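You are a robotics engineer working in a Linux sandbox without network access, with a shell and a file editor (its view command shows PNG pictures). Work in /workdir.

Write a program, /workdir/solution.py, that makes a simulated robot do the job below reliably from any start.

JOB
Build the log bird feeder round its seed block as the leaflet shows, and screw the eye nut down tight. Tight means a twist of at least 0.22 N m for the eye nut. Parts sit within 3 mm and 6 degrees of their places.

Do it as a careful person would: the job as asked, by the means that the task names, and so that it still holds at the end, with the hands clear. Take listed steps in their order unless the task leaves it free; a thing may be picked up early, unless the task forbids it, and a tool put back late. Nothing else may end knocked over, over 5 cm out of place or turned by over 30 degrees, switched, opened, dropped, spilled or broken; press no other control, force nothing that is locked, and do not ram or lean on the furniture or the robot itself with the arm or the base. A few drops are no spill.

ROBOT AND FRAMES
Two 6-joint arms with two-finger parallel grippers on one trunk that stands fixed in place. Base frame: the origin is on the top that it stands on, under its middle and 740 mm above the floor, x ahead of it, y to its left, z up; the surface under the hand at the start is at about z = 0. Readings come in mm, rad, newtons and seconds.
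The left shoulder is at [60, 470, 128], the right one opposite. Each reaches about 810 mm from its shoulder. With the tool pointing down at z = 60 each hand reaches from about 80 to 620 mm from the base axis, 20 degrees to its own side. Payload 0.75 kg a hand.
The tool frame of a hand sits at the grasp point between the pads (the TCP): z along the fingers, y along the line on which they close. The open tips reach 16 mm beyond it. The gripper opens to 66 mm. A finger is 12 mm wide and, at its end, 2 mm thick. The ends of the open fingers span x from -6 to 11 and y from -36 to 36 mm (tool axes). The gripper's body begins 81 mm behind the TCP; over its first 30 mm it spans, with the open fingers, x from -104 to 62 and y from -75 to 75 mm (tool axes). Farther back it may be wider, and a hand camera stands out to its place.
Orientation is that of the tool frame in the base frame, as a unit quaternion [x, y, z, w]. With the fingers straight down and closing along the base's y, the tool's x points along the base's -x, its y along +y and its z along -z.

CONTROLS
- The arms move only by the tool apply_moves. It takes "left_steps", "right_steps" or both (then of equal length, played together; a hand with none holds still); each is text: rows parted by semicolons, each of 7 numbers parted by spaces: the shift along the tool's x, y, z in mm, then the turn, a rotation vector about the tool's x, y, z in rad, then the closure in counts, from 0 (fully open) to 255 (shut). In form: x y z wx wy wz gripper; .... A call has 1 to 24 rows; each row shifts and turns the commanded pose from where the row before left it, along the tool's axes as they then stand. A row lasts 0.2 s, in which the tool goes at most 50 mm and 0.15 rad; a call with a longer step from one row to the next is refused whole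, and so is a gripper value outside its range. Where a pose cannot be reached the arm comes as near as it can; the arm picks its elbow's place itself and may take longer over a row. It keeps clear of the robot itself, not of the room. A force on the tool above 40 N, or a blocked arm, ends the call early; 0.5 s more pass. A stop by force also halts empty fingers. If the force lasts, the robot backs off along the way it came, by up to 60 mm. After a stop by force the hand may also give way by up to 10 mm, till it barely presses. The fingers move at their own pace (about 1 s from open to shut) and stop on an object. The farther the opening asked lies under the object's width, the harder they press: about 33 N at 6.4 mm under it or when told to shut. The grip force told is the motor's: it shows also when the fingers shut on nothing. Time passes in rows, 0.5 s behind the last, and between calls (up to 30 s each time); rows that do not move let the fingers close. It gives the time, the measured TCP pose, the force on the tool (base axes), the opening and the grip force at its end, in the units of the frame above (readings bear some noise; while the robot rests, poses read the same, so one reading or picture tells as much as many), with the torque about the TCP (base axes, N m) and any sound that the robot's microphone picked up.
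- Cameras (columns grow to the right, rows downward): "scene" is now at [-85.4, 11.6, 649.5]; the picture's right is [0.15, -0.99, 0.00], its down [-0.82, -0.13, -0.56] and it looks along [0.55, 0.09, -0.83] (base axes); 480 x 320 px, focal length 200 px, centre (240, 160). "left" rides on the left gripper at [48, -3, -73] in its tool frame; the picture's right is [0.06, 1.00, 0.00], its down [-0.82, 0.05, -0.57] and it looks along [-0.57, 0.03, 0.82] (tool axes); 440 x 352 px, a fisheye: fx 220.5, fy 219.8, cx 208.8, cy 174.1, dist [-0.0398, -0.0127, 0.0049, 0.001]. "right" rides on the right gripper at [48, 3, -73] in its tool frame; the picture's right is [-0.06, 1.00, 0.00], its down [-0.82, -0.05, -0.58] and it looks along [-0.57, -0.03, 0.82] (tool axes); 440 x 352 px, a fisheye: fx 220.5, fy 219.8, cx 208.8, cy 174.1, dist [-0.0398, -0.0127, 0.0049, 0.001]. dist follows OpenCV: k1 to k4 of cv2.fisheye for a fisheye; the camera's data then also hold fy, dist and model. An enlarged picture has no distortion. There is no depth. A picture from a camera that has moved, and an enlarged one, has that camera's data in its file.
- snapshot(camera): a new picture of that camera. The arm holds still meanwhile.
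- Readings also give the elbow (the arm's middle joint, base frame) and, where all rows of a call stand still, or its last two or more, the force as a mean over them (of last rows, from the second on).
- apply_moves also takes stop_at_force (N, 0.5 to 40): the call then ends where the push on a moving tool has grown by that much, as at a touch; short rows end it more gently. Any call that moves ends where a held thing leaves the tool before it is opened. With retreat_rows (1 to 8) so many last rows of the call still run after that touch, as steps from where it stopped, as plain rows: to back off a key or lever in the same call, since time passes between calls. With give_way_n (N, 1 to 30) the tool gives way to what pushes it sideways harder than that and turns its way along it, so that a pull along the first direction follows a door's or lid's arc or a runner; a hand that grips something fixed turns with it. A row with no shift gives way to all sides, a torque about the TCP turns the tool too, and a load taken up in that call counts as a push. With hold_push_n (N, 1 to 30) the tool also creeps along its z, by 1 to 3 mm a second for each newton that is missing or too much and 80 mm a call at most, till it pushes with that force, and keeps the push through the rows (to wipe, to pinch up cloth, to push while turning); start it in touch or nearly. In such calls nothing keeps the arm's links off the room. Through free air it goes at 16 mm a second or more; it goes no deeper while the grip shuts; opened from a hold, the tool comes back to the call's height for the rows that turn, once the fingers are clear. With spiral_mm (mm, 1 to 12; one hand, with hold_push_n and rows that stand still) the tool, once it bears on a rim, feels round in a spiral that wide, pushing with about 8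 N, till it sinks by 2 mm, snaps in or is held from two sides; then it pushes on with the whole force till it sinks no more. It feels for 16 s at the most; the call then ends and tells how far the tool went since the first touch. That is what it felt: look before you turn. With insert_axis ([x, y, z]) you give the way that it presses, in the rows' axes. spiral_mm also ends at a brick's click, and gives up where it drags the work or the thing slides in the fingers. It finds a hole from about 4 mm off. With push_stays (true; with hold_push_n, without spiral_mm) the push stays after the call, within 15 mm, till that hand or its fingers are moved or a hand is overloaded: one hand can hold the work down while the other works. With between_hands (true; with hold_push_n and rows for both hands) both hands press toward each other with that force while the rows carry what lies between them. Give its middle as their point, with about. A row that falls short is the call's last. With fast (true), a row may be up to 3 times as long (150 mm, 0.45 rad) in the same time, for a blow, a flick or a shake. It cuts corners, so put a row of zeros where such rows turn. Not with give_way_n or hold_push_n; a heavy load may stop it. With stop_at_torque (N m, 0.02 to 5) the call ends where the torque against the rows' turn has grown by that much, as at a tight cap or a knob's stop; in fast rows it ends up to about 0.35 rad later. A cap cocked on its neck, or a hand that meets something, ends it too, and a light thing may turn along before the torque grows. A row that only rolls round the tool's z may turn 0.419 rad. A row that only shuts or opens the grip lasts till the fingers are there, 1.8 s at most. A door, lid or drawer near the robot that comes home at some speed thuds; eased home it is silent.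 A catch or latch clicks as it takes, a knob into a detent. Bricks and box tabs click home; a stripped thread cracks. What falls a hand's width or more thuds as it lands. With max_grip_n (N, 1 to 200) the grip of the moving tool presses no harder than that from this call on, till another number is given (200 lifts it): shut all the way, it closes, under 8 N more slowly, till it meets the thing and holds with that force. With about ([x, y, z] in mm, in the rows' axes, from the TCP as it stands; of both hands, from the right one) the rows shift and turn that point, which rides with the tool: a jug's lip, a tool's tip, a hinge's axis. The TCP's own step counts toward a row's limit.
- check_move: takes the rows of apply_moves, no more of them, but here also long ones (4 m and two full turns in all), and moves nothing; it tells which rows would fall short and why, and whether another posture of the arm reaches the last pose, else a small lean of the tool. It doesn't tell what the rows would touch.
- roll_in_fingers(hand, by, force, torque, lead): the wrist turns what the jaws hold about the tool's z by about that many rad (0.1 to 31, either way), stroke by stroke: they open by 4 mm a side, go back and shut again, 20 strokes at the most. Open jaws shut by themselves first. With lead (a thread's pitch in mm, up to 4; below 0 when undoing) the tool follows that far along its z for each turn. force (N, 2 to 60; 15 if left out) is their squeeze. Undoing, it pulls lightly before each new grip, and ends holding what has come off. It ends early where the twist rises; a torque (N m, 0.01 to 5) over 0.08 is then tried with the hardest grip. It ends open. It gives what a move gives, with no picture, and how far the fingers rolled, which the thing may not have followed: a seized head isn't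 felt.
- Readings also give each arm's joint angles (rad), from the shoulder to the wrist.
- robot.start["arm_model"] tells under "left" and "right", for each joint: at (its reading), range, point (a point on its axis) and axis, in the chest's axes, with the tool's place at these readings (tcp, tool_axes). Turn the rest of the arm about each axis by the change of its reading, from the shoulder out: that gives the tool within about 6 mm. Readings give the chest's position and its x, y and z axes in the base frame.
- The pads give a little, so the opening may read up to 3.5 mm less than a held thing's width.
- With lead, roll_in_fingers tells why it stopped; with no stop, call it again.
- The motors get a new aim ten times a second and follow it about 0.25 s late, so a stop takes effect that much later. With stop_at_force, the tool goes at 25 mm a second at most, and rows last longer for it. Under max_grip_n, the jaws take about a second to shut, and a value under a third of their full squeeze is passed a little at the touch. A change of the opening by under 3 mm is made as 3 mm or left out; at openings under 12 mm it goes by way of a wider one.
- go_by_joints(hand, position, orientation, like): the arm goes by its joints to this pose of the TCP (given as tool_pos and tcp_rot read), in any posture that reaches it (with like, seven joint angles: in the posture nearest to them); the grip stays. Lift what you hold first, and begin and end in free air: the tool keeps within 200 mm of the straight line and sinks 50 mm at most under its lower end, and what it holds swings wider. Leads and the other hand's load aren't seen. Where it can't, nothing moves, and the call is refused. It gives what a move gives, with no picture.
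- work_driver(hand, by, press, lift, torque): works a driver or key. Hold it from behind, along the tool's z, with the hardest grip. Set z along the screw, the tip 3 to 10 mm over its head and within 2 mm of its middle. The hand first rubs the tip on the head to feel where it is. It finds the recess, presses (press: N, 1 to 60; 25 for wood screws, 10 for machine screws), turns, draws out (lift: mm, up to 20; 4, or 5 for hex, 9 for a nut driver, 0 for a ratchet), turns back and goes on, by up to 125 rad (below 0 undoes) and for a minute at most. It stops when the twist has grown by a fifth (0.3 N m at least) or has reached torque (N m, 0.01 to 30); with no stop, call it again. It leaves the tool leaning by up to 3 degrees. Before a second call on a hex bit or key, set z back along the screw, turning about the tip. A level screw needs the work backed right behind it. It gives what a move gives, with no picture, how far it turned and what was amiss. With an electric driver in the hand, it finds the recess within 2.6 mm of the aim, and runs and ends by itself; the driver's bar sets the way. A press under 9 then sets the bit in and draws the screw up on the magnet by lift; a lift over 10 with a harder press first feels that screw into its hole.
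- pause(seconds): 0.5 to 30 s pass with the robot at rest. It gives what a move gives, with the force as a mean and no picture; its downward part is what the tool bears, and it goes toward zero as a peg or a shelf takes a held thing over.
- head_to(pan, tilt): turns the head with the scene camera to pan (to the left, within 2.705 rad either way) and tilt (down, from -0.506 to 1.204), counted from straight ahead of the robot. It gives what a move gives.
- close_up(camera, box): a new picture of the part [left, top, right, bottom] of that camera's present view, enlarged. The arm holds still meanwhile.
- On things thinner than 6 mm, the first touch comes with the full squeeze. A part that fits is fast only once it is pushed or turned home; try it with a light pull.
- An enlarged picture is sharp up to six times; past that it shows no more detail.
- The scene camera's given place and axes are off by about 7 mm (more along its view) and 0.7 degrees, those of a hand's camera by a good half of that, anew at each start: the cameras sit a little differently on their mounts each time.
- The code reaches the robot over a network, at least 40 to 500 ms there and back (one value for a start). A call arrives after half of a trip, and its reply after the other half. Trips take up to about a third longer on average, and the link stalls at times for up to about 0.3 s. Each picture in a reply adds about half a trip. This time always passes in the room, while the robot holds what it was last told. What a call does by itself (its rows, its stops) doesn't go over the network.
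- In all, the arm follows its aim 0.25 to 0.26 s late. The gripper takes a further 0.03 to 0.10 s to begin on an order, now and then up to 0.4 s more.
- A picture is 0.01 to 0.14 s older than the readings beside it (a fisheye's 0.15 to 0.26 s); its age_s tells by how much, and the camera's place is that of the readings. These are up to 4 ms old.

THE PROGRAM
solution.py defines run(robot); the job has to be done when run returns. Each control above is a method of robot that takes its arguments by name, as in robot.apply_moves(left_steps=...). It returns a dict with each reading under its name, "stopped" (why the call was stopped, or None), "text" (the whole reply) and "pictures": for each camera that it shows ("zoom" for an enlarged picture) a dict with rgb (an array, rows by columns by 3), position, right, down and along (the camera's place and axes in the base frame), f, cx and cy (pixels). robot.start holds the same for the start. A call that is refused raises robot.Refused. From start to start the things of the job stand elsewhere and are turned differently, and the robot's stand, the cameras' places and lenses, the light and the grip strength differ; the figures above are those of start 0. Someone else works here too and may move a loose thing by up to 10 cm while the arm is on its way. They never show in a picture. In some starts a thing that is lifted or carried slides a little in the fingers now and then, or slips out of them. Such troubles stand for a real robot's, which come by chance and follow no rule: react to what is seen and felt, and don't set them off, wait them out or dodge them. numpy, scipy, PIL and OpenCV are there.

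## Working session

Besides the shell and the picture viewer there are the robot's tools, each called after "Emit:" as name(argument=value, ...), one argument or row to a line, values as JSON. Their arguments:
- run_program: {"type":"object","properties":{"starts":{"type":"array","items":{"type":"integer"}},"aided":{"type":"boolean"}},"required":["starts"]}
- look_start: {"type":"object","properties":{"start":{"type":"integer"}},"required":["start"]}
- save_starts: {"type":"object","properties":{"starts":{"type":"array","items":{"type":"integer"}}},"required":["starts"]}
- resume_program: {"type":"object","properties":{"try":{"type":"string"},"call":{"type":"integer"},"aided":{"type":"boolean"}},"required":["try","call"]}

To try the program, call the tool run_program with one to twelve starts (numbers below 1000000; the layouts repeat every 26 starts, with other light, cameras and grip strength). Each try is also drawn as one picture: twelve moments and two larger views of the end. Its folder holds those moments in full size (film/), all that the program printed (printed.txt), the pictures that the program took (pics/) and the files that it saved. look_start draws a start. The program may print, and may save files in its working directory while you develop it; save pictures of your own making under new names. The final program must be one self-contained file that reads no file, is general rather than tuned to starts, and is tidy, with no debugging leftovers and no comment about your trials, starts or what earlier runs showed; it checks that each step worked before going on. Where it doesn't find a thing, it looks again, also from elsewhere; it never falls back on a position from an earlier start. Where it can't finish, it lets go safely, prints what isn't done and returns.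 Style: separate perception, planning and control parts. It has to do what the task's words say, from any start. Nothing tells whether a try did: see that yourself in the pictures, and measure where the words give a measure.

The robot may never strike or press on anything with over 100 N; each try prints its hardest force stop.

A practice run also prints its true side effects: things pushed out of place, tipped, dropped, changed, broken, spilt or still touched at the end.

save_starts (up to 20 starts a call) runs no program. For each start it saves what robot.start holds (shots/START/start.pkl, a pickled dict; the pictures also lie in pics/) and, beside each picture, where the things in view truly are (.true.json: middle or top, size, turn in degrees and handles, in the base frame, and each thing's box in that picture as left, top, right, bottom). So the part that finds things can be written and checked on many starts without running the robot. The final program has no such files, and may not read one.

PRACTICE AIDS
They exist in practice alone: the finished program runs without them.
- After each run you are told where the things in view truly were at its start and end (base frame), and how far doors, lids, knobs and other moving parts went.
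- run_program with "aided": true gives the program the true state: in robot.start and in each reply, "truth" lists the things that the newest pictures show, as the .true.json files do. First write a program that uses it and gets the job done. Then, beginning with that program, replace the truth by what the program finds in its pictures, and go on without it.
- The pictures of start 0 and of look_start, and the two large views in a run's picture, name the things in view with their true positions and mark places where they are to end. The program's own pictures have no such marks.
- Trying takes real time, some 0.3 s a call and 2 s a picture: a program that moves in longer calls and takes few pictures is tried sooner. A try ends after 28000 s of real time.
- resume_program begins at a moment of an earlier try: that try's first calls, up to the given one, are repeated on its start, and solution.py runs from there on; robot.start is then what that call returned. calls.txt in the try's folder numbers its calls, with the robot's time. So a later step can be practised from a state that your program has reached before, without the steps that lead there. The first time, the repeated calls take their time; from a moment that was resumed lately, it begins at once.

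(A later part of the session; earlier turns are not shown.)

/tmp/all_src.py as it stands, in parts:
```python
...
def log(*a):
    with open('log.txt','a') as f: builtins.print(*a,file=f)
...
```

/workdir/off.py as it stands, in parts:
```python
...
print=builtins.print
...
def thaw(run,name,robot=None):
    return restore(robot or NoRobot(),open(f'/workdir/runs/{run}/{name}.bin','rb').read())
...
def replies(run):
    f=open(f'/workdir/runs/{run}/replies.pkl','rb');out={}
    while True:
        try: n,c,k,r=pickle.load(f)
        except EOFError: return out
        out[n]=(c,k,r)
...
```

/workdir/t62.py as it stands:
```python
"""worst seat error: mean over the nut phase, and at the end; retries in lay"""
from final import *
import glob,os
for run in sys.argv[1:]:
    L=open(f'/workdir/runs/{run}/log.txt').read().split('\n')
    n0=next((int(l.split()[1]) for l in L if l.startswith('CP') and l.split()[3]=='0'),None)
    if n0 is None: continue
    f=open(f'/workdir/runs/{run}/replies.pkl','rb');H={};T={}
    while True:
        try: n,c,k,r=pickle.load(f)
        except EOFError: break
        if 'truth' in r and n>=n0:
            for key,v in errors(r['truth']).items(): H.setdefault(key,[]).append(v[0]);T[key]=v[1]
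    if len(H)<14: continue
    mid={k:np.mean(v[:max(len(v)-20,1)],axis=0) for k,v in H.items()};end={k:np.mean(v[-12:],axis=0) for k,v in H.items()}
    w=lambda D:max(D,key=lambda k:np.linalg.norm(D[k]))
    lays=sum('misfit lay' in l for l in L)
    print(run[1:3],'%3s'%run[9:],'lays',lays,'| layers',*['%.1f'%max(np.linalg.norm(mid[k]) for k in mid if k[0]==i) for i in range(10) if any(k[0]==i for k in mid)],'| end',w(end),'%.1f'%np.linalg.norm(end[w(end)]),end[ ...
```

Emit:
run_program(
  starts=[222,214,216,211,213,225,218,209],
  aided=true,
)

```text
start 222: the program ran to its end; ended at 2343 s after 1386 calls; force stops 0; side effects: none; picture: runs/049_start222/film.png
truly, at the start (base frame, mm): feeder floor middle [443.0, 60.0, 103.0], turned 101.0 degrees; notched log middle [598.0, -286.0, 26.0], turned 90.0 degrees; notched log middle [598.0, -134.0, 26.0], turned 90.0 degrees; notched log middle [554.0, -286.0, 26.0], turned 90.0 degrees; notched log middle [554.0, -134.0, 26.0], turned 90.0 degrees; notched log middle [510.0, -286.0, 26.0], turned 90.0 degrees; notched log middle [510.0, -134.0, 26.0], turned 90.0 degrees; notched log middle [466.0, -286.0, 26.0], turned 90.0 degrees; notched log middle [466.0, -134.0, 26.0], turned 90.0 degrees; notched log middle [422.0, -286.0, 26.0], turned 90.0 degrees; notched log middle [422.0, -134.0, 26.0], turned 90.0 degrees; seed block middle [627.0, 219.0, 49.0], turned -150.0 degrees; gable middle [458.0, 207.0, 46.0], turned 180.0 degrees; gable middle [458.0, 251.0, 46.0], turned 180.0 degrees; feeder roof middle [381.0, 423.0, 45.0], turned -127.0 degrees; eye nut middle [620.0, 378.0, 17.0], turned 63.0 degrees
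truly, at the end (base frame, mm): feeder floor middle [442.0, 75.0, 103.0], turned 87.0 degrees; notched log middle [439.0, 29.0, 99.0], turned -4.0 degrees; notched log middle [444.0, 119.0, 98.0], turned 176.0 degrees; notched log middle [444.0, 120.0, 67.0], turned -4.0 degrees; notched log middle [396.0, 77.0, 83.0], turned 87.0 degrees; notched log middle [438.0, 30.0, 67.0], turned -4.0 degrees; notched log middle [486.0, 72.0, 82.0], turned 87.0 degrees; notched log middle [486.0, 72.0, 51.0], turned 87.0 degrees; notched log middle [397.0, 78.0, 51.0], turned 87.0 degrees; notched log middle [445.0, 119.0, 35.0], turned 177.0 degrees; notched log middle [439.0, 29.0, 35.0], turned -3.0 degrees; seed block middle [441.0, 76.0, 53.0], turned 94.0 degrees; gable middle [397.0, 78.0, 134.0], turned 86.0 degrees; feeder roof middle [442.0, 75.0, 151.0], turned -94.0 degrees; copper collar middle [441.0, 76.0, 192.0], turned -35.0 degrees; eye nut middle [442.0, 75.0, 219.0], turned -60.0 degrees
c109 Trouble: a part has slipped from the right hand
c251 Trouble: a part has slipped from the right hand
c503 Trouble: a part has slipped from the left hand
c917 Trouble: there is no room for the left hand
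c973 Trouble: there is no room for the left hand
c1386 The feeder is built and the eye nut is tight.
c1386 t 2343 real 4131

start 214: the program ran to its end; ended at 2049 s after 1205 calls; force stops 0; side effects: none; picture: runs/049_start214/film.png
truly, at the start (base frame, mm): feeder floor middle [453.0, 80.0, 103.0], turned 83.0 degrees; notched log middle [598.0, -286.0, 26.0], turned 90.0 degrees; notched log middle [598.0, -134.0, 26.0], turned 90.0 degrees; notched log middle [554.0, -286.0, 26.0], turned 90.0 degrees; notched log middle [554.0, -134.0, 26.0], turned 90.0 degrees; notched log middle [510.0, -286.0, 26.0], turned 90.0 degrees; notched log middle [510.0, -134.0, 26.0], turned 90.0 degrees; notched log middle [466.0, -286.0, 26.0], turned 90.0 degrees; notched log middle [466.0, -134.0, 26.0], turned 90.0 degrees; notched log middle [422.0, -286.0, 26.0], turned 90.0 degrees; notched log middle [369.0, -120.0, 11.0], turned 99.0 degrees; seed block middle [600.0, 142.0, 27.0], turned -11.0 degrees; gable middle [451.0, 227.0, 46.0], turned -179.0 degrees; gable middle [450.0, 271.0, 46.0], turned -179.0 degrees; feeder roof middle [451.0, 433.0, 48.0], turned 175.0 degrees; copper collar middle [598.0, 356.0, 16.0], turned 11.0 degrees
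truly, at the end (base frame, mm): feeder floor middle [444.0, 72.0, 103.0], turned 73.0 degrees; notched log middle [486.0, 57.0, 83.0], turned 74.0 degrees; notched log middle [430.0, 26.0, 99.0], turned 163.0 degrees; notched log middle [431.0, 28.0, 67.0], turned 163.0 degrees; notched log middle [400.0, 83.0, 82.0], turned 73.0 degrees; notched log middle [487.0, 59.0, 51.0], turned 73.0 degrees; notched log middle [456.0, 114.0, 67.0], turned -17.0 degrees; notched log middle [431.0, 29.0, 35.0], turned 163.0 degrees; notched log middle [401.0, 84.0, 51.0], turned 73.0 degrees; notched log middle [457.0, 114.0, 35.0], turned 163.0 degrees; notched log middle [456.0, 113.0, 98.0], turned -17.0 degrees; seed block middle [443.0, 71.0, 53.0], turned -122.0 degrees; gable middle [400.0, 83.0, 134.0], turned 73.0 degrees; feeder roof middle [443.0, 70.0, 151.0], turned 73.0 degrees; copper collar middle [442.0, 71.0, 192.0], turned 158.0 degrees; eye nut middle [444.0, 72.0, 219.0], turned 36.0 degrees
c457 Trouble: a part has slipped from the left hand
c701 Trouble: the left camera does not show things where they should be
c1205 The feeder is built and the eye nut is tight.
c1205 t 2049 real 3520

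start 216: the program ran to its end; ended at 2387 s after 1139 calls; force stops 0; side effects: none; picture: runs/049_start216/film.png
truly, at the start (base frame, mm): feeder floor middle [490.0, 38.0, 103.0], turned 90.0 degrees; notched log middle [598.0, -336.0, 26.0], turned 90.0 degrees; notched log middle [598.0, -184.0, 26.0], turned 90.0 degrees; notched log middle [554.0, -336.0, 26.0], turned 90.0 degrees; notched log middle [554.0, -184.0, 26.0], turned 90.0 degrees; notched log middle [510.0, -336.0, 26.0], turned 90.0 degrees; notched log middle [510.0, -184.0, 26.0], turned 90.0 degrees; notched log middle [466.0, -336.0, 26.0], turned 90.0 degrees; notched log middle [466.0, -184.0, 26.0], turned 90.0 degrees; notched log middle [422.0, -336.0, 26.0], turned 90.0 degrees; notched log middle [422.0, -184.0, 26.0], turned 90.0 degrees; seed block middle [599.0, 189.0, 49.0], turned 88.0 degrees; gable middle [466.0, 173.0, 46.0], turned 178.0 degrees; gable middle [467.0, 217.0, 46.0], turned 178.0 degrees; feeder roof middle [476.0, 355.0, 48.0], turned 88.0 degrees; bird feeder leaflet middle [235.0, 61.0, 133.0], turned 92.0 degrees
truly, at the end (base frame, mm): feeder floor middle [478.0, 30.0, 103.0], turned 79.0 degrees; notched log middle [486.0, 74.0, 98.0], turned 169.0 degrees; notched log middle [433.0, 38.0, 83.0], turned 79.0 degrees; notched log middle [469.0, -15.0, 99.0], turned -11.0 degrees; notched log middle [433.0, 38.0, 51.0], turned 80.0 degrees; notched log middle [486.0, 74.0, 35.0], turned 169.0 degrees; notched log middle [469.0, -14.0, 67.0], turned 169.0 degrees; notched log middle [486.0, 74.0, 67.0], turned 169.0 degrees; notched log middle [470.0, -14.0, 35.0], turned 170.0 degrees; seed block middle [477.0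, 30.0, 53.0], turned 135.0 degrees; gable middle [433.0, 38.0, 134.0], turned 79.0 degrees; feeder roof middle [477.0, 30.0, 151.0], turned 79.0 degrees; copper collar middle [476.0, 29.0, 192.0], turned 172.0 degrees; eye nut middle [478.0, 30.0, 219.0], turned -149.0 degrees; lamp battery middle [270.0, -720.0, 141.0], turned 94.0 degrees; battery charger middle [440.0, -780.0, 150.0], turned -90.0 degrees
c1139 The feeder is built and the eye nut is tight.
c1139 t 2387 real 3952

start 211: the program ran to its end; ended at 2693 s after 1351 calls; force stops 0; side effects: none; picture: runs/049_start211/film.png
truly, at the start (base frame, mm): feeder floor middle [423.0, 61.0, 103.0], turned 89.0 degrees; notched log middle [548.0, -286.0, 26.0], turned 90.0 degrees; notched log middle [548.0, -134.0, 26.0], turned 90.0 degrees; notched log middle [504.0, -286.0, 26.0], turned 90.0 degrees; notched log middle [504.0, -134.0, 26.0], turned 90.0 degrees; notched log middle [460.0, -286.0, 26.0], turned 90.0 degrees; notched log middle [460.0, -134.0, 26.0], turned 90.0 degrees; notched log middle [416.0, -286.0, 26.0], turned 90.0 degrees; notched log middle [416.0, -134.0, 26.0], turned 90.0 degrees; notched log middle [372.0, -286.0, 26.0], turned 90.0 degrees; notched log middle [372.0, -134.0, 26.0], turned 90.0 degrees; seed block middle [580.0, 186.0, 49.0], turned -148.0 degrees; gable middle [419.0, 200.0, 46.0], turned -180.0 degrees; gable middle [419.0, 244.0, 46.0], turned -180.0 degrees; feeder roof middle [348.0, 429.0, 42.0], turned -17.0 degrees; copper collar middle [574.0, 344.0, 16.0], turned 38.0 degrees
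truly, at the end (base frame, mm): feeder floor middle [427.0, 67.0, 103.0], turned 64.0 degrees; notched log middle [407.0, 28.0, 99.0], turned -27.0 degrees; notched log middle [387.0, 88.0, 82.0], turned 63.0 degrees; notched log middle [467.0, 47.0, 83.0], turned 63.0 degrees; notched log middle [387.0, 87.0, 51.0], turned 63.0 degrees; notched log middle [407.0, 27.0, 67.0], turned 154.0 degrees; notched log middle [408.0, 27.0, 35.0], turned 154.0 degrees; notched log middle [468.0, 47.0, 51.0], turned 63.0 degrees; notched log middle [447.0, 107.0, 35.0], turned 154.0 degrees; seed block middle [425.0, 68.0, 53.0], turned 153.0 degrees; gable middle [386.0, 89.0, 134.0], turned 63.0 degrees; feeder roof middle [427.0, 68.0, 151.0], turned -117.0 degrees; copper collar middle [426.0, 67.0, 192.0], turned -14.0 degrees; eye nut middle [427.0, 67.0, 219.0], turned 171.0 degrees; lamp battery middle [220.0, -670.0, 141.0], turned 94.0 degrees; battery charger middle [390.0, -730.0, 150.0], turned -90.0 degrees
c575 Trouble: a part has slipped from the left hand
c1351 The feeder is built and the eye nut is tight.
c1351 t 2693 real 4638

start 213: the program ran to its end; ended at 971 s after 470 calls; force stops 0; side effects: lf log5 is still touched; picture: runs/049_start213/film.png
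truly, at the start (base frame, mm): feeder floor middle [421.0, 46.0, 103.0], turned -89.0 degrees; notched log middle [548.0, -286.0, 26.0], turned 90.0 degrees; notched log middle [548.0, -134.0, 26.0], turned 90.0 degrees; notched log middle [504.0, -286.0, 26.0], turned 90.0 degrees; notched log middle [504.0, -134.0, 26.0], turned 90.0 degrees; notched log middle [460.0, -286.0, 26.0], turned 90.0 degrees; notched log middle [460.0, -134.0, 26.0], turned 90.0 degrees; notched log middle [416.0, -286.0, 26.0], turned 90.0 degrees; notched log middle [416.0, -134.0, 26.0], turned 90.0 degrees; notched log middle [372.0, -286.0, 26.0], turned 90.0 degrees; notched log middle [372.0, -134.0, 26.0], turned 90.0 degrees; seed block middle [539.0, 124.0, 27.0], turned -5.0 degrees; gable middle [578.0, 305.0, 25.0], turned 5.0 degrees; gable middle [415.0, 254.0, 46.0], turned -180.0 degrees; feeder roof middle [393.0, 433.0, 46.0], turned 126.0 degrees; eye nut middle [566.0, 407.0, 18.0], turned 155.0 degrees
truly, at the end (base frame, mm): feeder floor middle [421.0, 46.0, 103.0], turned -89.0 degrees; notched log middle [422.0, 1.0, 35.0], turned 2.0 degrees; notched log middle [377.0, 44.0, 83.0], turned 91.0 degrees; notched log middle [466.0, 48.0, 51.0], turned 91.0 degrees; notched log middle [421.0, 91.0, 99.0], turned 2.0 degrees; notched log middle [422.0, 1.0, 67.0], turned 2.0 degrees; notched log middle [279.0, 505.0, 276.0], turned 5.0 degrees; notched log middle [467.0, 48.0, 83.0], turned 91.0 degrees; notched log middle [421.0, 91.0, 67.0], turned 2.0 degrees; notched log middle [376.0, 45.0, 51.0], turned 91.0 degrees; notched log middle [420.0, 91.0, 35.0], turned 2.0 degrees; seed block middle [421.0, 45.0, 53.0], turned -155.0 degrees; gable middle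 [578.0, 305.0, 25.0], turned 5.0 degrees; gable middle [415.0, 254.0, 46.0], turned -180.0 degrees; feeder roof middle [393.0, 433.0, 46.0], turned 126.0 degrees; eye nut middle [566.0, 407.0, 18.0], turned 155.0 degrees
c369 Trouble: the right arm does not reach so far
c398 Trouble: the left arm has fallen short
c402 Trouble: the left arm has fallen short
c412 Trouble: the left arm has fallen short
c415 Trouble: the left arm has fallen short
c423 Trouble: the left arm has fallen short
c425 Trouble: the left arm has fallen short
c435 Trouble: the left arm has fallen short
c438 Trouble: the left arm has fallen short
c448 Trouble: the left arm has fallen short
c451 Trouble: the left arm has fallen short
c460 Trouble: the left arm has fallen short
c463 Trouble: the left arm has fallen short
c465 Trouble: the left arm has fallen short
c467 Trouble: the left arm has fallen short
c470 Trouble: the left arm has fallen short
c470 Not done. Still to be put in place: 1 x log, 2 x gable, 1 x roof, 1 x collar, 1 x eye nut; then the eye nut has to be tightened.
c470 t 971 real 1383

start 225: the program ran to its end; ended at 2171 s after 1126 calls; force stops 0; side effects: none; picture: runs/049_start225/film.png
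truly, at the start (base frame, mm): feeder floor middle [429.0, 61.0, 103.0], turned 92.0 degrees; notched log middle [548.0, -286.0, 26.0], turned 90.0 degrees; notched log middle [548.0, -134.0, 26.0], turned 90.0 degrees; notched log middle [504.0, -286.0, 26.0], turned 90.0 degrees; notched log middle [504.0, -134.0, 26.0], turned 90.0 degrees; notched log middle [460.0, -286.0, 26.0], turned 90.0 degrees; notched log middle [460.0, -134.0, 26.0], turned 90.0 degrees; notched log middle [416.0, -286.0, 26.0], turned 90.0 degrees; notched log middle [416.0, -134.0, 26.0], turned 90.0 degrees; notched log middle [372.0, -286.0, 26.0], turned 90.0 degrees; notched log middle [372.0, -134.0, 26.0], turned 90.0 degrees; seed block middle [524.0, 563.0, 27.0], turned -173.0 degrees; gable middle [400.0, 214.0, 46.0], turned 178.0 degrees; gable middle [401.0, 257.0, 46.0], turned 178.0 degrees; feeder roof middle [350.0, 385.0, 48.0], turned -93.0 degrees; eye nut middle [566.0, 414.0, 18.0], turned 25.0 degrees
truly, at the end (base frame, mm): feeder floor middle [433.0, 78.0, 103.0], turned 80.0 degrees; notched log middle [426.0, 34.0, 35.0], turned -10.0 degrees; notched log middle [427.0, 34.0, 67.0], turned -10.0 degrees; notched log middle [441.0, 123.0, 67.0], turned -10.0 degrees; notched log middle [441.0, 123.0, 98.0], turned -9.0 degrees; notched log middle [390.0, 86.0, 83.0], turned -100.0 degrees; notched log middle [427.0, 34.0, 99.0], turned -9.0 degrees; notched log middle [479.0, 71.0, 83.0], turned 80.0 degrees; notched log middle [389.0, 85.0, 51.0], turned 80.0 degrees; notched log middle [478.0, 72.0, 51.0], turned 81.0 degrees; notched log middle [441.0, 123.0, 35.0], turned 170.0 degrees; seed block middle [434.0, 80.0, 53.0], turned 134.0 degrees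; gable middle [390.0, 87.0, 134.0], turned 81.0 degrees; feeder roof middle [434.0, 80.0, 151.0], turned -99.0 degrees; copper collar middle [433.0, 79.0, 192.0], turned -57.0 degrees; eye nut middle [434.0, 78.0, 219.0], turned -29.0 degrees
c1126 The feeder is built and the eye nut is tight.
c1126 t 2171 real 3621

start 218: the program ran to its end; ended at 1899 s after 1110 calls; force stops 0; side effects: none; picture: runs/049_start218/film.png
truly, at the start (base frame, mm): feeder floor middle [412.0, 78.0, 103.0], turned 88.0 degrees; notched log middle [548.0, -286.0, 26.0], turned 90.0 degrees; notched log middle [548.0, -134.0, 26.0], turned 90.0 degrees; notched log middle [504.0, -286.0, 26.0], turned 90.0 degrees; notched log middle [504.0, -134.0, 26.0], turned 90.0 degrees; notched log middle [460.0, -286.0, 26.0], turned 90.0 degrees; notched log middle [460.0, -134.0, 26.0], turned 90.0 degrees; notched log middle [416.0, -286.0, 26.0], turned 90.0 degrees; notched log middle [416.0, -134.0, 26.0], turned 90.0 degrees; notched log middle [372.0, -286.0, 26.0], turned 90.0 degrees; notched log middle [372.0, -134.0, 26.0], turned 90.0 degrees; seed block middle [583.0, 251.0, 49.0], turned 43.0 degrees; gable middle [414.0, 215.0, 46.0], turned -179.0 degrees; gable middle [413.0, 259.0, 46.0], turned -179.0 degrees; feeder roof middle [388.0, 426.0, 48.0], turned 127.0 degrees; eye nut middle [576.0, 426.0, 15.0], turned -60.0 degrees
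truly, at the end (base frame, mm): feeder floor middle [421.0, 95.0, 103.0], turned 69.0 degrees; notched log middle [405.0, 53.0, 99.0], turned -22.0 degrees; notched log middle [405.0, 53.0, 35.0], turned -22.0 degrees; notched log middle [439.0, 137.0, 98.0], turned 158.0 degrees; notched log middle [406.0, 53.0, 67.0], turned -22.0 degrees; notched log middle [464.0, 77.0, 82.0], turned 68.0 degrees; notched log middle [380.0, 111.0, 83.0], turned 68.0 degrees; notched log middle [381.0, 111.0, 51.0], turned 69.0 degrees; notched log middle [438.0, 137.0, 35.0], turned 158.0 degrees; notched log middle [464.0, 79.0, 51.0], turned 69.0 degrees; seed block middle [422.0, 96.0, 53.0], turned -89.0 degrees; feeder roof middle [421.0, 95.0, 151.0], turned 67.0 degrees; copper collar middle [420.0, 94.0, 192.0], turned 156.0 degrees; eye nut middle [421.0, 95.0, 219.0], turned -180.0 degrees; lamp battery middle [220.0, -670.0, 141.0], turned 94.0 degrees; battery charger middle [390.0, -730.0, 150.0], turned -90.0 degrees
c1110 The feeder is built and the eye nut is tight.
c1110 t 1899 real 3370

start 209: the program ran to its end; ended at 2056 s after 1091 calls; force stops 0; side effects: none; picture: runs/049_start209/film.png
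truly, at the start (base frame, mm): feeder floor middle [447.0, 13.0, 103.0], turned 99.0 degrees; notched log middle [598.0, -336.0, 26.0], turned 90.0 degrees; notched log middle [598.0, -184.0, 26.0], turned 90.0 degrees; notched log middle [554.0, -336.0, 26.0], turned 90.0 degrees; notched log middle [554.0, -184.0, 26.0], turned 90.0 degrees; notched log middle [510.0, -336.0, 26.0], turned 90.0 degrees; notched log middle [510.0, -184.0, 26.0], turned 90.0 degrees; notched log middle [466.0, -336.0, 26.0], turned 90.0 degrees; notched log middle [466.0, -184.0, 26.0], turned 90.0 degrees; notched log middle [422.0, -336.0, 26.0], turned 90.0 degrees; notched log middle [422.0, -184.0, 26.0], turned 90.0 degrees; seed block middle [591.0, 172.0, 49.0], turned 91.0 degrees; gable middle [458.0, 150.0, 46.0], turned -179.0 degrees; gable middle [458.0, 194.0, 46.0], turned -179.0 degrees; feeder roof middle [455.0, 366.0, 47.0], turned -176.0 degrees; copper collar middle [590.0, 262.0, 16.0], turned 91.0 degrees
truly, at the end (base frame, mm): feeder floor middle [443.0, 29.0, 103.0], turned 84.0 degrees; notched log middle [487.0, 25.0, 83.0], turned 83.0 degrees; notched log middle [448.0, 74.0, 98.0], turned -7.0 degrees; notched log middle [438.0, -15.0, 67.0], turned 173.0 degrees; notched log middle [437.0, -15.0, 99.0], turned -7.0 degrees; notched log middle [448.0, 74.0, 35.0], turned 174.0 degrees; notched log middle [397.0, 36.0, 82.0], turned 84.0 degrees; notched log middle [439.0, -16.0, 35.0], turned -7.0 degrees; notched log middle [448.0, 74.0, 66.0], turned -7.0 degrees; notched log middle [488.0, 24.0, 51.0], turned 83.0 degrees; notched log middle [399.0, 34.0, 51.0], turned 83.0 degrees; seed block middle [442.0, 30.0, 53.0], turned 14.0 degrees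; gable middle [398.0, 35.0, 134.0], turned 83.0 degrees; feeder roof middle [442.0, 30.0, 151.0], turned -97.0 degrees; copper collar middle [442.0, 30.0, 192.0], turned 137.0 degrees; eye nut middle [443.0, 29.0, 218.0], turned -42.0 degrees
c1091 The feeder is built and the eye nut is tight.
c1091 t 2056 real 3653
```

```bash
cd /workdir; awk '/CP 3[4-9][0-9] /{f=1} f' runs/049_start213/log.txt | cut -c1-230 | head -48
```

```text
CP 353 stage 6 try 1 t 646 real 858
take log cost 1.3 right [ 458.6 -143.1   26.1   89.7   -0.2   -1.2] [ 458.3 -171.5   31.9   90.3  -25.2  178.7] w 22.0
  L72 c357 r share 0.77/1673 0.95/467 hand [-0.4 -0.8 -0.2  0.1  0.1 -0.1] tgt [-0.   0.   0.1  0.4  1.1  0. ] fl [ 0.1  0.7 -0.1] Terr [-0.8 -1.2  0.1] yaw -0 tilt 1/0  slide 0.00
  L73 c359 r share 0.79/1785 0.95/465 hand [-0.2  0.3 -0.   0.  -0.   0.1] tgt [ 0.1 -0.   0.1 -0.3  0.1 -0.1] fl [-0.1  0.3 -0.1] Terr [-0.4 -1.6  0.2] yaw -0 tilt 0/0  slide 0.00
  grip right 20.7 18.0
  L74 c367 r share 0.68/2842 0.86/602 hand [ 0.2 -0.7  0.2 -0.2 -0.   0. ] held [ 0.5  1.2 -0.1  0.1  1.   0.3] fl [-0.  -1.1  0.1] Terr [-0.2  0.2  0.1] yaw -0 tilt 1/0  BEST [-0.  0. -0.  0. -0. -0.] 0.86 slide 0.02
  L75 c369 r share 0.67/2664 0.82/607 hand [-0.1  0.2 -0.2 -0.  -0.   0. ] held [ 0.1  0.  -0.2 20.2 -0.4  9.2] fl [-0.1 -0.1 -0.1] Terr [-0.4  0.   0.8] yaw 0 tilt 22/1  BEST [-0.  0. -0.  0. -0. -0.] 0.82 slide 0.00
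    misfit align [[-0.3, -0.4, 6.2], [-0.3, -0.1, 5.4]]
PRINT c369 Trouble: the right arm does not reach so far
CP 369 stage 6 try 2 t 685 real 907
survey c 372
rack[458,-219,0,180,0,0] | loor[421,38,0,-89,0,0] | flet[280,-4,0,5,0,0] | able[416,246,26,0,0,-1] | able?[582,277,21,-175,-1,83] | roof[393,426,84,-145,0,1] | tray[461,332,0,0,0,0] |  nut?[558,378,23,-25,3,-101]
hand-over [347.2 -78.  255.1 107.1  23.8   6.9] cost 6.3 w 22.0
  L76 c381 r share 0.79/1648 0.85/600 hand [ 0.4 -0.3  0.1 -0.  -0.  -0. ] held [ -0.2   0.    0.4 -19.2  -0.5  -9. ] fl [-0.3 -0.3 -0.1] Terr [-1.  -0.2  0.7] yaw -0 tilt 28/28  BEST [ 0.  -0.  -0.  -0.1  0.2 -0.1] 0.84 slide 0.0
  !! 383 apply_moves None | 
  L77 c386 l share 0.70/3497 0.84/1083 hand [-0.1  0.8  0.1  0.1  0.1 -0. ] tgt [ 0.2  0.3 -0.  -0.4 -0.2 -0.2] fl [ 0.1 -0.2 -0.2] Terr [-0.1  0.8 -0.2] yaw -0 tilt 28/28  BEST [-0.  0.  0. -0. -0. -0.] 0.84 slide 0.07[-0.4  3.2 
  !! 388 apply_moves None | 
  grip left 20.7 19.3
PRINT c398 Trouble: the left arm has fallen short
CP 398 stage 6 try 3 t 764 real 1037
PRINT c402 Trouble: the left arm has fallen short
CP 402 stage 6 try 4 t 776 real 1055
survey c 402
rack[458,-219,0,180,0,0] | loor[421,38,0,-89,0,0] | flet[280,-4,0,5,0,0] | able[416,246,26,0,0,-1] | able?[582,277,21,-175,-1,83] | roof[393,426,84,-145,0,1] | tray[461,332,0,0,0,0] |  nut?[558,378,23,-25,3,-101]
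PRINT c412 Trouble: the left arm has fallen short
CP 412 stage 6 try 5 t 807 real 1113
PRINT c415 Trouble: the left arm has fallen short
CP 415 stage 6 try 6 t 819 real 1130
survey c 415
rack[458,-219,0,180,0,0] | loor[421,38,0,-89,0,0] | flet[280,-4,0,5,0,0] | able[416,246,26,0,0,-1] | able?[582,277,21,-175,-1,83] | roof[393,426,84,-145,0,1] | tray[461,332,0,0,0,0] |  nut?[558,378,23,-25,3,-101]
put down [350.1 559.1  10.9   4.8   0.    0. ]
PRINT c423 Trouble: the left arm has fallen short
CP 423 stage 6 try 7 t 838 real 1170
PRINT c425 Trouble: the left arm has fallen short
CP 425 stage 6 try 8 t 844 real 1176
survey c 425
rack[458,-219,0,180,0,0] | loor[421,38,0,-89,0,0] | flet[280,-4,0,5,0,0] | able[416,246,26,0,0,-1] | able?[582,277,21,-175,-1,83] | roof[393,426,84,-145,0,1] | tray[461,332,0,0,0,0] |  nut?[558,378,23,-25,3,-101]
PRINT c435 Trouble: the left arm has fallen short
CP 435 stage 6 try 9 t 874 real 1227
PRINT c438 Trouble: the left arm has fallen short
CP 438 stage 6 try 10 t 886 real 1244
survey c 438
rack[458,-219,0,180,0,0] | loor[421,38,0,-89,0,0] | flet[280,-4,0,5,0,0] | able[416,246,26,0,0,-1] | able?[582,277,21,-175,-1,83] | roof[393,426,84,-145,0,1] | tray[461,332,0,0,0,0] |  nut?[558,378,23,-25,3,-101]
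PRINT c448 Trouble: the left arm has fallen short
CP 448 stage 6 try 11 t 916 real 1296
PRINT c451 Trouble: the left arm has fallen short
CP 451 stage 6 try 12 t 927 real 1313
survey c 451
```

```bash
cd /workdir && cat calls.py; python3 calls.py 049_start213 392 416 q | cut -c1-260; python3 t62.py 049_start222 049_start214 049_start216 049_start211 049_start225 049_start218 049_start209 | cut -c1-220
```

```text
import pickle,sys,numpy as np
f=open(f'/workdir/runs/{sys.argv[1]}/replies.pkl','rb');a,b=int(sys.argv[2]),int(sys.argv[3])
while 1:
    try:n,c,k,r=pickle.load(f)
    except EOFError:break
    if a<=n<=b:
        s='left' if 'left_steps' in k or k.get('hand')=='left' else 'right'
        if c in('snapshot','close_up'): print(n,c,k['camera']);continue
        print(n,c[:5],s[0],len(k.get(s+'_steps','').split(';')),r.get(s+'_tool_pos'),r.get(s+'_opening'),'F',np.round(r.get(s+'_contact_force',0)),'q',np.round(np.array(r.get(s+'_joint angles'))[[0,1,3,4,5,6]],2) if len(sys.argv)>4 else '',(r.get('stopped') or '')[:70],[l for l in r['text'].split('\n') if 'heard' in l.lower()] or '')
392 apply l 3 [337.5, -42.4, 240.8] 20.7 F [-4. 11.  1.] q [ 1.1   0.23  1.5  -0.15  0.48  3.06]  
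393 apply r 2 [356.5, -81.8, 262.8] 31.8 F [-4. -5. -3.] q [ 1.    0.32  1.05 -0.18  1.55  2.08]  
394 apply r 7 [348.6, -87.2, 301.9] 31.8 F [ -9. -15. -12.] q [ 1.    0.33  0.9  -0.18  1.7   2.07]  
395 apply r 21 [299.0, -476.2, 292.7] 31.8 F [8. 1. 8.] q [ 0.03 -0.4   1.76 -0.07  1.74 -0.01]  
396 apply l 24 [352.5, -23.4, 323.4] 20.7 F [ -6.  14. -10.] q [ 1.12  0.25  1.16 -0.32  0.92  0.26]  
397 apply l 24 [403.1, -4.6, 154.2] 20.7 F [-9. 18. -6.] q [ 1.1   0.62  1.   -0.5   1.24 -1.79]  
398 apply l 3 [405.6, -1.2, 138.3] 20.7 F [-4.  7.  0.] q [ 1.09  0.65  1.   -0.5   1.25 -1.9 ]  
399 apply l 7 [410.7, -2.0, 169.3] 20.7 F [-10.  21.  -6.] q [ 1.09  0.66  0.88 -0.49  1.34 -1.95]  
400 go_by l 1 [417.3, -3.4, 178.6] 20.7 F [-1. -0.  4.] q [ 1.11  0.66  0.88 -0.61  1.33 -1.83]  
401 apply l 24 [456.5, 331.3, 295.9] 20.7 F [13. -8.  6.] q [ 0.52  0.11  1.26 -0.39  1.62 -0.82]  
402 apply l 14 [298.7, 506.9, 285.4] 20.7 F [10. -0.  5.] q [-0.07 -0.4   1.78 -0.1   1.72  0.05]  
403 close_up scene
404 close_up scene
405 close_up scene
406 close_up scene
407 close_up scene
408 close_up scene
409 go_by l 1 [298.9, 524.7, 286.7] 20.7 F [3. 2. 6.] q [-0.05 -0.41  1.79 -0.21  1.7   0.17]  
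410 apply l 24 [474.7, 257.3, 305.7] 20.7 F [-10.   8.  -7.] q [ 0.66  0.06  1.37 -0.47  1.27 -1.34]  
411 apply l 24 [396.4, -33.1, 252.1] 20.7 F [ 0. -1.  3.] q [ 1.13  0.46  1.05 -0.55  1.02 -2.35]  
412 apply l 10 [401.0, -6.0, 129.0] 20.7 F [ 0. -0.  4.] q [ 1.11  0.66  1.   -0.52  1.24 -1.83]  
413 go_by l 1 [406.8, -8.8, 135.4] 20.7 F [ 3. -6.  5.] q [ 1.13  0.66  1.02 -0.63  1.22 -1.7 ]  
414 apply l 24 [466.0, 164.5, 286.6] 20.7 F [ 12. -10.   3.] q [ 0.8   0.22  1.2  -0.41  1.28 -0.88]  
415 apply l 20 [299.8, 506.2, 287.5] 20.7 F [10.  1.  5.] q [-0.07 -0.4   1.77 -0.1   1.72  0.06]  
416 close_up scene
49 222 lays 13 | layers 2.0 0.6 0.4 0.4 0.6 1.8 2.0 1.9 1.0 | end (0, 0) 2.3 [2.  1.  0.5] tilt 0
49 214 lays 12 | layers 0.7 0.9 0.9 1.1 1.4 1.6 1.3 1.9 0.5 | end (5, 1) 2.2 [-0.9  2.1  0. ] tilt 0
49 216 lays 12 | layers 1.3 0.7 0.3 0.3 0.3 0.6 0.9 1.2 0.2 | end (0, 0) 1.2 [0.2 1.  0.5] tilt 0
49 211 lays 12 | layers 2.0 0.8 0.9 0.5 0.7 1.0 1.2 1.4 0.5 | end (6, 1) 2.3 [ 2.1  0.7 -0.5] tilt 0
49 225 lays 12 | layers 1.9 0.8 1.2 0.9 1.2 1.2 1.7 1.9 0.3 | end (0, 0) 1.8 [ 1.7 -0.2  0.5] tilt 0
49 218 lays 12 | layers 0.8 0.6 1.1 1.5 1.3 1.1 1.7 1.7 1.1 | end (6, 0) 1.3 [-0.9 -0.8 -0.5] tilt 0
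49 209 lays 12 | layers 1.2 1.0 0.6 0.6 1.2 0.4 1.2 1.1 0.8 | end (4, 0) 1.8 [1.2 1.3 0. ] tilt 0
```

```bash
cd /workdir && python3 calls.py 049_start213 381 392 q | cut -c1-200; python3 - <<'E'
from off import *
R=replies('049_start213')
for n in (383,388): print(n,R[n][2]['text'][-500:].replace('\n',' / ')[:900])
np.set_printoptions(precision=3)
for c in ('cp_369','look_077','cp_398','cp_415','cp_451'):
    J,_=thaw('049_start213',c);print(c,J.rig.arms[0].play.state.T,np.sqrt(J.rig.arms[0].play.covariance[:,0,0]))
E
```

```text
381 snapshot right
382 apply l 2 [295.1, 488.5, 295.8] 31.8 F [-1. -0. -1.] q [-0.1  -0.42  1.76  0.02  1.75 -0.08]  
383 apply l 24 [318.9, -19.6, 273.9] 31.8 F [-1. -1.  5.] q [ 1.11  0.13  1.51 -0.14  0.6   3.07]  
384 apply l 2 [317.6, -18.4, 262.3] 31.8 F [ 2. -2.  5.] q [ 1.11  0.13  1.55 -0.14  0.57  3.07]  
385 snapshot left
386 snapshot right
387 apply l 6 [332.5, -28.3, 249.8] 31.8 F [-7. 11. -2.] q [ 1.09  0.18  1.54 -0.14  0.49  3.06]  
388 apply l 4 [332.4, -31.1, 248.4] 31.8 F [-6. 10. -2.] q [ 1.09  0.18  1.54 -0.13  0.49  3.06]  
389 apply l 4 [332.8, -30.9, 246.7] 31.8 F [-5. 12. -3.] q [ 1.09  0.19  1.54 -0.14  0.5   3.06]  
390 apply l 4 [331.7, -32.8, 249.6] 31.8 F [-2.  5. -5.] q [ 1.1   0.19  1.53 -0.14  0.49  3.06]  
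391 apply l 4 [336.9, -41.7, 240.0] 31.8 F [-6. 12. -2.] q [ 1.1   0.23  1.5  -0.15  0.48  3.06]  
392 apply l 3 [337.5, -42.4, 240.8] 20.7 F [-4. 11.  1.] q [ 1.1   0.23  1.5  -0.15  0.48  3.06]  
383 ad) / right_tool_pos: [356.5, -82.6, 263.0] / right_tcp_rot: [0.52, 0.842, 0.106, 0.098] / right_contact_force: [-0.4, -2.3, 0.9] / right_torque: [-0.21, 0.13, -0.06] / right_opening: 20.7 / right_finger_force: 18.3 / right_joint angles: [0.995, 0.316, 0.0, 1.056, -0.188, 1.552, 2.082] / right_elbow: [140.9, -344.9, 394.9] / left joints allow a turn about the tool's z of: [6.109, 0.0] / chest position: [-0.1, -0.1, 127.8] / chest axes: [[1.0, 0.0, 0.0], [0.0, 1.0, 0.0], [0.0, 0.0, 1.0]] / head pan, tilt: [0.002, 0.899]
388 d) / right_tool_pos: [356.6, -82.2, 263.0] / right_tcp_rot: [0.52, 0.842, 0.106, 0.098] / right_contact_force: [-0.8, -1.3, -0.1] / right_torque: [-0.15, 0.11, -0.03] / right_opening: 20.7 / right_finger_force: 19.0 / right_joint angles: [0.995, 0.316, 0.0, 1.056, -0.188, 1.552, 2.082] / right_elbow: [142.0, -343.9, 395.0] / left joints allow a turn about the tool's z of: [6.109, 0.0] / chest position: [-0.1, -0.1, 127.8] / chest axes: [[1.0, 0.0, 0.0], [0.0, 1.0, 0.0], [0.0, 0.0, 1.0]] / head pan, tilt: [0.002, 0.899]
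cp_369 [[ 0.003 -0.005 -0.002  0.002  0.001  0.001]
 [ 0.004  0.015  0.007  0.003  0.003  0.003]] [0.001 0.002 0.003 0.003 0.003 0.003]
look_077 [[ 0.006 -0.02   0.018 -0.039 -0.023  0.043]
 [ 0.004  0.014  0.007  0.004  0.003  0.004]] [0.001 0.002 0.003 0.003 0.003 0.003]
cp_398 [[ 0.024 -0.01   0.012 -0.123 -0.023  0.124]
 [ 0.007  0.015  0.008  0.006  0.003  0.008]] [0.001 0.002 0.002 0.002 0.002 0.002]
cp_415 [[ 0.024 -0.01   0.012 -0.123 -0.023  0.124]
 [ 0.007  0.015  0.008  0.006  0.003  0.008]] [0.001 0.002 0.002 0.002 0.002 0.002]
cp_451 [[ 0.024 -0.01   0.012 -0.123 -0.023  0.124]
 [ 0.007  0.015  0.008  0.006  0.003  0.008]] [0.001 0.002 0.002 0.002 0.002 0.002]
```

```bash
cd /workdir && cat src/f_kinematics.py | sed -n 1,76p; python3 - <<'E'
from off import *
R=replies('049_start213')
for n in (383,388): print(n,R[n][2]['text'][:420].replace('\n',' / '))
J,_=thaw('049_start213','cp_369');np.set_printoptions(precision=3);print(J.rig.arms[0].link.low,J.rig.arms[0].link.high)
E
grep -h -c '!!' runs/04[789]_*/log.txt | tr '\n' ' '; grep -h '!!' runs/04[789]_*/log.txt | cut -c1-110 | sed -e 's/[0-9]\+//' | sort | uniq -c | sort -rn | head
```

```text
# ======================================================================================
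# Planning: the arm
# ======================================================================================

def about(axis, angles):
    """Rotation matrices about base axis 0, 1 or 2, for an array of angles."""
    a, b = (axis + 1) % 3, (axis + 2) % 3
    out = np.zeros((*np.shape(angles), 3, 3))
    out[..., axis, axis] = 1
    out[..., a, a] = out[..., b, b] = np.cos(angles)
    out[..., b, a] = np.sin(angles)
    out[..., a, b] = -np.sin(angles)
    return out


class Linkage:
    """One arm's links. Its joints: waist, shoulder, elbow, forearm roll, wrist pitch, wrist roll."""

    REAL = [0, 1, 3, 4, 5, 6]
    UPPER = np.array([60.0, 0.0, 300.0])
    FOREARM = 300.0
    HAND = 199.7

    def __init__(self, model, chest):
        self.shoulder, self.lean, self.zero = np.add(model['point'][1], chest), np.eye(3), np.zeros(6)
        self.mirror = np.sign(model['axis'][0][2])
        self.signs = np.array([self.mirror, 1, 1, self.mirror, 1, self.mirror])
        self.low, self.high = np.array(model['range'])[self.REAL].T

    def frames(self, joints):
        """Elbow, wrist, tool pose and joint axes, for an array of postures."""
        q = (joints + self.zero) * self.signs
        waist = self.lean @ about(2, q[..., 0])
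        upper = waist @ about(1, q[..., 1])
        fore = upper @ about(1, q[..., 2]) @ about(2, q[..., 3])
        hand = fore @ about(1, q[..., 4]) @ about(2, q[..., 5])
        elbow = self.shoulder + upper @ self.UPPER
        wrist = elbow + fore[..., 2] * self.FOREARM
        tool = np.zeros((*q.shape[:-1], 4, 4))
        tool[..., :3, :3], tool[..., :3, 3], tool[..., 3, 3] = hand, wrist + hand[..., 2] * self.HAND, 1
        axes = [waist[..., 2], waist[..., 1], waist[..., 1], fore[..., 2], fore[..., 1], hand[..., 2]]
        return elbow, wrist, tool, np.stack(axes, axis=-2) * self.signs[:, None]

    def tool(self, joints):
        return self.frames(joints)[2]

    def limbs(self, joints):
        """Dots along the upper arm, which is cranked before the elbow, and along the forearm."""
        elbow, wrist, _, axes = self.frames(joints)
        span, (crank, _, length) = elbow - self.shoulder, self.UPPER
        upper = (length * span - crank * np.cross(axes[..., 1, :], span)) * length / (self.UPPER @ self.UPPER)
        shares = np.linspace(0, 1, 9)[:, None]
        return self.shoulder + shares[4:] * upper[:, None], wrist[:, None] + shares * (elbow - wrist)[:, None]

    def jacobian(self, joints):
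        """The tool's twist for a unit turn of each joint, as columns."""
        elbow, wrist, tool, axes = self.frames(joints)
        pivots = np.array([self.shoulder, self.shoulder, elbow, wrist, wrist, wrist])
        return np.vstack([np.cross(axes, tool[:3, 3] - pivots).T, axes.T])

    def postures(self, tools):
        """Joint angles for an array of tool poses, and how far the wrist is from the shoulder."""
        wrist = (tools[..., :3, 3] - tools[..., :3, 2] * self.HAND - self.shoulder) @ self.lean
        stretch = np.linalg.norm(wrist, axis=-1)
        upper, crank = np.linalg.norm(self.UPPER), np.arctan2(self.UPPER[0], self.UPPER[2])
        bend = np.arccos(np.clip((stretch ** 2 - upper ** 2 - self.FOREARM ** 2) / (2 * upper * self.FOREARM), -1, 1))
        waist = np.arctan2(wrist[..., 1], wrist[..., 0])
        shoulder = (np.arctan2(np.hypot(wrist[..., 0], wrist[..., 1]), wrist[..., 2]) - crank
                    - np.arctan2(self.FOREARM * np.sin(bend), upper + self.FOREARM * np.cos(bend)))
        elbow = bend + crank
        rest = np.swapaxes(self.lean @ about(2, waist) @ about(1, shoulder + elbow), -1, -2) @ tools[..., :3, :3]
        joints = [waist, shoulder, elbow, np.arctan2(rest[..., 1, 2], rest[..., 0, 2]),
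                  np.arccos(np.clip(rest[..., 2, 2], -1, 1)), np.arctan2(rest[..., 2, 1], -rest[..., 2, 0])]
        return np.stack(joints, axis=-1) * self.signs - self.zero, stretch


383 t: 730.4 / left_tool_pos: [318.9, -19.6, 273.9] / left_tcp_rot: [0.725, -0.532, 0.407, 0.162] / left_contact_force: [-0.8, -0.7, 4.7] / left_torque: [0.14, -0.08, 0.01] / left_opening: 31.8 / left_finger_force: 0.0 / left_joint angles: [1.114, 0.129, 0.0, 1.51, -0.141, 0.602, 3.067] / left_elbow: [102.9, 381.8, 417.9] / left hand out of reach, approached as far as the arm can: row 24 (row 24: joint 6 at its end (1 is at the shoulder);
388 t: 736.9 / left_tool_pos: [332.4, -31.1, 248.4] / left_tcp_rot: [0.72, -0.528, 0.417, 0.169] / left_contact_force: [-5.7, 9.8, -2.0] / left_torque: [0.33, 0.06, 0.02] / left_opening: 31.8 / left_finger_force: 0.1 / left_joint angles: [1.094, 0.183, 0.0, 1.538, -0.133, 0.49, 3.056] / left_elbow: [111.9, 369.1, 412.0] / left hand out of reach, approached as far as the arm can: row 3 (row 3: joint 6 at its end (1 is at the shoulder); sho
[-3.054 -1.815  0.035 -3.054 -1.833 -3.054] [3.054 1.222 3.107 3.054 2.199 3.054]
0 1 0 3 0 0 2 0 0 1 1 0 2 0 0 1 0 2 2 3 0 0 3 0       4   !!  apply_moves None | 
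      3   !!  apply_moves stopped in row 6 (right hand): the held thing left the tool; the commanded pose is now th
      3   !!  apply_moves stopped in row 6 (left hand): the held thing left the tool; the commanded pose is now the
      2   !!  apply_moves stopped in row 8 (left hand): the held thing left the tool; the commanded pose is now the
      1   !!  apply_moves stopped in row 7 (left hand): the held thing left the tool; the commanded pose is now the
      1   !!  apply_moves stopped in row 6 (left hand): the force on the tool passed its limit at 40 N (the reading
      1   !!  apply_moves stopped in row 5 (left hand): the held thing left the tool; the commanded pose is now the
      1   !!  apply_moves stopped in row 24 (left hand): the held thing left the tool; the commanded pose is now th
      1   !!  apply_moves stopped in row 23 (left hand): the held thing left the tool; the commanded pose is now th
      1   !!  apply_moves stopped in row 2 (left hand): the force on the tool passed its limit at 40 N (the readin
```

```bash
cd /workdir && python3 - <<'E'
import glob,re,numpy as np
for f in sorted(glob.glob('runs/04[5-9]_*/log.txt')):
    kind=None
    for l in open(f):
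        if l.startswith('take '): kind=l.split()[1]
        m=re.search(r'^  (L\d+ c\d+) (.) .*?(held|tgt) \[([^\]]*)\].*?(Terr.*?tilt \S+)',l)
        if m and kind=='log':
            v=np.array(m[4].split(),float)
            if np.linalg.norm(v[3:])>9 and not '188' in f and not '196' in f: print(f[5:8],f[14:17],m[1],m[2],m[3],v,m[5])
E
grep -h -B1 -A2 '!! [0-9]* apply_moves None' runs/04[5678]_*/log.txt | cut -c1-140
```

```text
045 114 L21 c150 r held [11.  -0.   0.9  0.5 46.7  0.4] Terr [13.9 15.1 10.1] yaw 77 tilt 102/61
045 114 L41 c303 r held [ 37.5  -0.2 -21.1  -1.4  30.3  -1. ] Terr [-40.1   9.   -9.8] yaw 8 tilt 30/3
045 114 L53 c366 l tgt [-14.3   5.6  12.4   9.7  10.4   6. ] Terr [  6.5   0.1 -14.5] yaw 1 tilt 81/75
045 114 L56 c385 r held [ 7.2 -0.1 -0.9  0.1 11.2  0.6] Terr [-12.6  -0.7  -0.7] yaw -4 tilt 10/8
045 122 L33 c187 r tgt [   7.8   -4.8   -3.5    5.9 -122.6   -9.9] Terr [-0.5 -2.7  6.8] yaw 2 tilt 123/56
045 124 L34 c225 r tgt [33.2 19.9 -0.5 -0.8  0.3  9.3] Terr [17.2 20.2 -0.7] yaw 9 tilt 1/0
045 124 L36 c231 r tgt [ 31.1 -23.    0.6  -1.5   1.3 -13. ] Terr [ 13.4 -22.7   0.2] yaw -14 tilt 1/0
045 124 L43 c266 r tgt [ 32.  -19.3   1.1  -1.3   0.6 -20.5] Terr [ 12.6 -18.3   1.8] yaw -21 tilt 1/0
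045 124 L49 c304 r tgt [ 23.3   1.6  -0.3  -0.9   0.7 -18.9] Terr [ 9.2  3.1 -0.4] yaw -20 tilt 1/0
045 124 L52 c323 r tgt [28.   0.5  0.4  0.8 -0.7 18.5] Terr [13.1  3.5  2.1] yaw 19 tilt 2/0
045 124 L58 c342 r tgt [ 22.7   0.4  -0.3  -1.4   0.7 -22.6] Terr [ 4.6  1.8 -0.4] yaw -24 tilt 1/0
045 124 L64 c387 r tgt [ -4.9  12.   -1.2  -6.1 -31.1  -0.8] Terr [-17.7  25.8  -0.7] yaw -6 tilt 34/0
045 124 L65 c392 r tgt [  -3.1   -0.4   -0.3   -2.4 -119.5   -0.9] Terr [-12.   -3.9  -0.6] yaw 0 tilt 120/0
045 124 L67 c398 r tgt [31.4 -1.3  0.7  0.9  0.5 14.1] Terr [22.7 -3.3  2.3] yaw 15 tilt 2/0
046 125 L43 c251 r tgt [ -0.8   0.2  -0.1   1.  -61.   -0.2] Terr [-2.5 -1.4 -0.4] yaw -0 tilt 61/116
046 150 L64 c337 r tgt [-0.2 -0.6  0.2  1.3 16.2  0.6] Terr [-1.1 -1.7 -0.8] yaw -1 tilt 16/0
046 150 L136 c770 r tgt [  4.3   2.    1.    2.7 -48.7  -0.3] Terr [ 234.9 -191.5  -23.7] yaw -89 tilt 49/0
046 150 L199 c1136 r tgt [  -3.3    1.3    4.  -147.    -8.1  -22.7] Terr [ 247.7 -233.8  -36.1] yaw -87 tilt 145/0
046 150 L204 c1176 r tgt [  3.8  -0.4  -1.4   0.2 -48.8   1.6] Terr [ 234.4 -195.9  -25.7] yaw -89 tilt 49/0
047 163 L25 c141 r held [-37.1  -0.3  23.5  -0.3 -36.5   2.1] Terr [-38.4  91.2  -8.4] yaw -2 tilt 37/0
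047 163 L28 c178 r tgt [ -0.2   1.1   0.2 -17.1  17.7   0.1] Terr [ 1.3 -1.2  0.1] yaw 0 tilt 25/19
047 163 L59 c336 r held [-0.3  2.6  0.3  8.5  0.2  5.2] Terr [-0.7 -0.4  0.1] yaw -0 tilt 10/8
049 213 L75 c369 r held [ 0.1  0.  -0.2 20.2 -0.4  9.2] Terr [-0.4  0.   0.8] yaw 0 tilt 22/1
049 213 L76 c381 r held [ -0.2   0.    0.4 -19.2  -0.5  -9. ] Terr [-1.  -0.2  0.7] yaw -0 tilt 28/28
049 222 L18 c126 r tgt [ 14.  -12.9   2.2   0.1  -5.2  11.9] Terr [-6.  10.8  1.9] yaw -0 tilt 3/169
  grip right 3.3 24.2
  !! 846 apply_moves None | 
PRINT c848 Trouble: the right arm has fallen short
CP 848 stage 0 try 7 t 1437 real 2345
--
    misfit lay [[2.0, 2.3, 4.3], [1.3, 2.2, 2.5]]
  !! 616 apply_moves None | heard: thud
  L130 c617 r share 0.56/2596 0.20/717 hand [-0.4 -0.2 -0.6  0.  -0.1 -0. ] tgt [ 2.4 -2.7 -0.4 -0.5 -1.5  1.6] fl [-0.3  0.5  0.3] Terr [-8
    judged gable False 0.21 [-3.3 -2.  -0.5 -1.5  0.8  1.3] SEAT Terr [-87.4 -10.4  -3. ] yaw -1 tilt 0/2
--
CP 134 stage 14 try 2 t 221 real 307
  !! 135 apply_moves None | heard: thud
survey c 137
rack[507,-262,0,0,0,0] | loor[476,-3,0,89,0,0] | flet[278,-12,0,3,0,0] | able[461,203,26,0,0,0] | able[461,159,26,0,0,0] | roof[466,342,84,-
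--
  L26 c154 r share 0.48/787 0.30/467 hand [-0.1 -0.3 -0.1 -0.1  0.  -0.1] held [-30.   -1.  -23.8  -0.2   6.    0.4] fl [0. 0. 0.] Terr [ 44
  !! 160 apply_moves None | 
PRINT c160 Trouble: the right arm has fallen short
CP 160 stage 14 try 4 t 306 real 456
--
  L250 c1053 r share 0.45/974 0.43/548 hand [-1.  -0.1 -0.1 -0.1  0.1 -0. ] held [-0.4  1.7  0.3 75.7 12.7 40.3] fl [0. 0. 0.] Terr [ -3.3  
  !! 1058 apply_moves None | 
PRINT c1058 Trouble: the right arm has fallen short
CP 1058 stage 8 try 10 t 2071 real 2820
```

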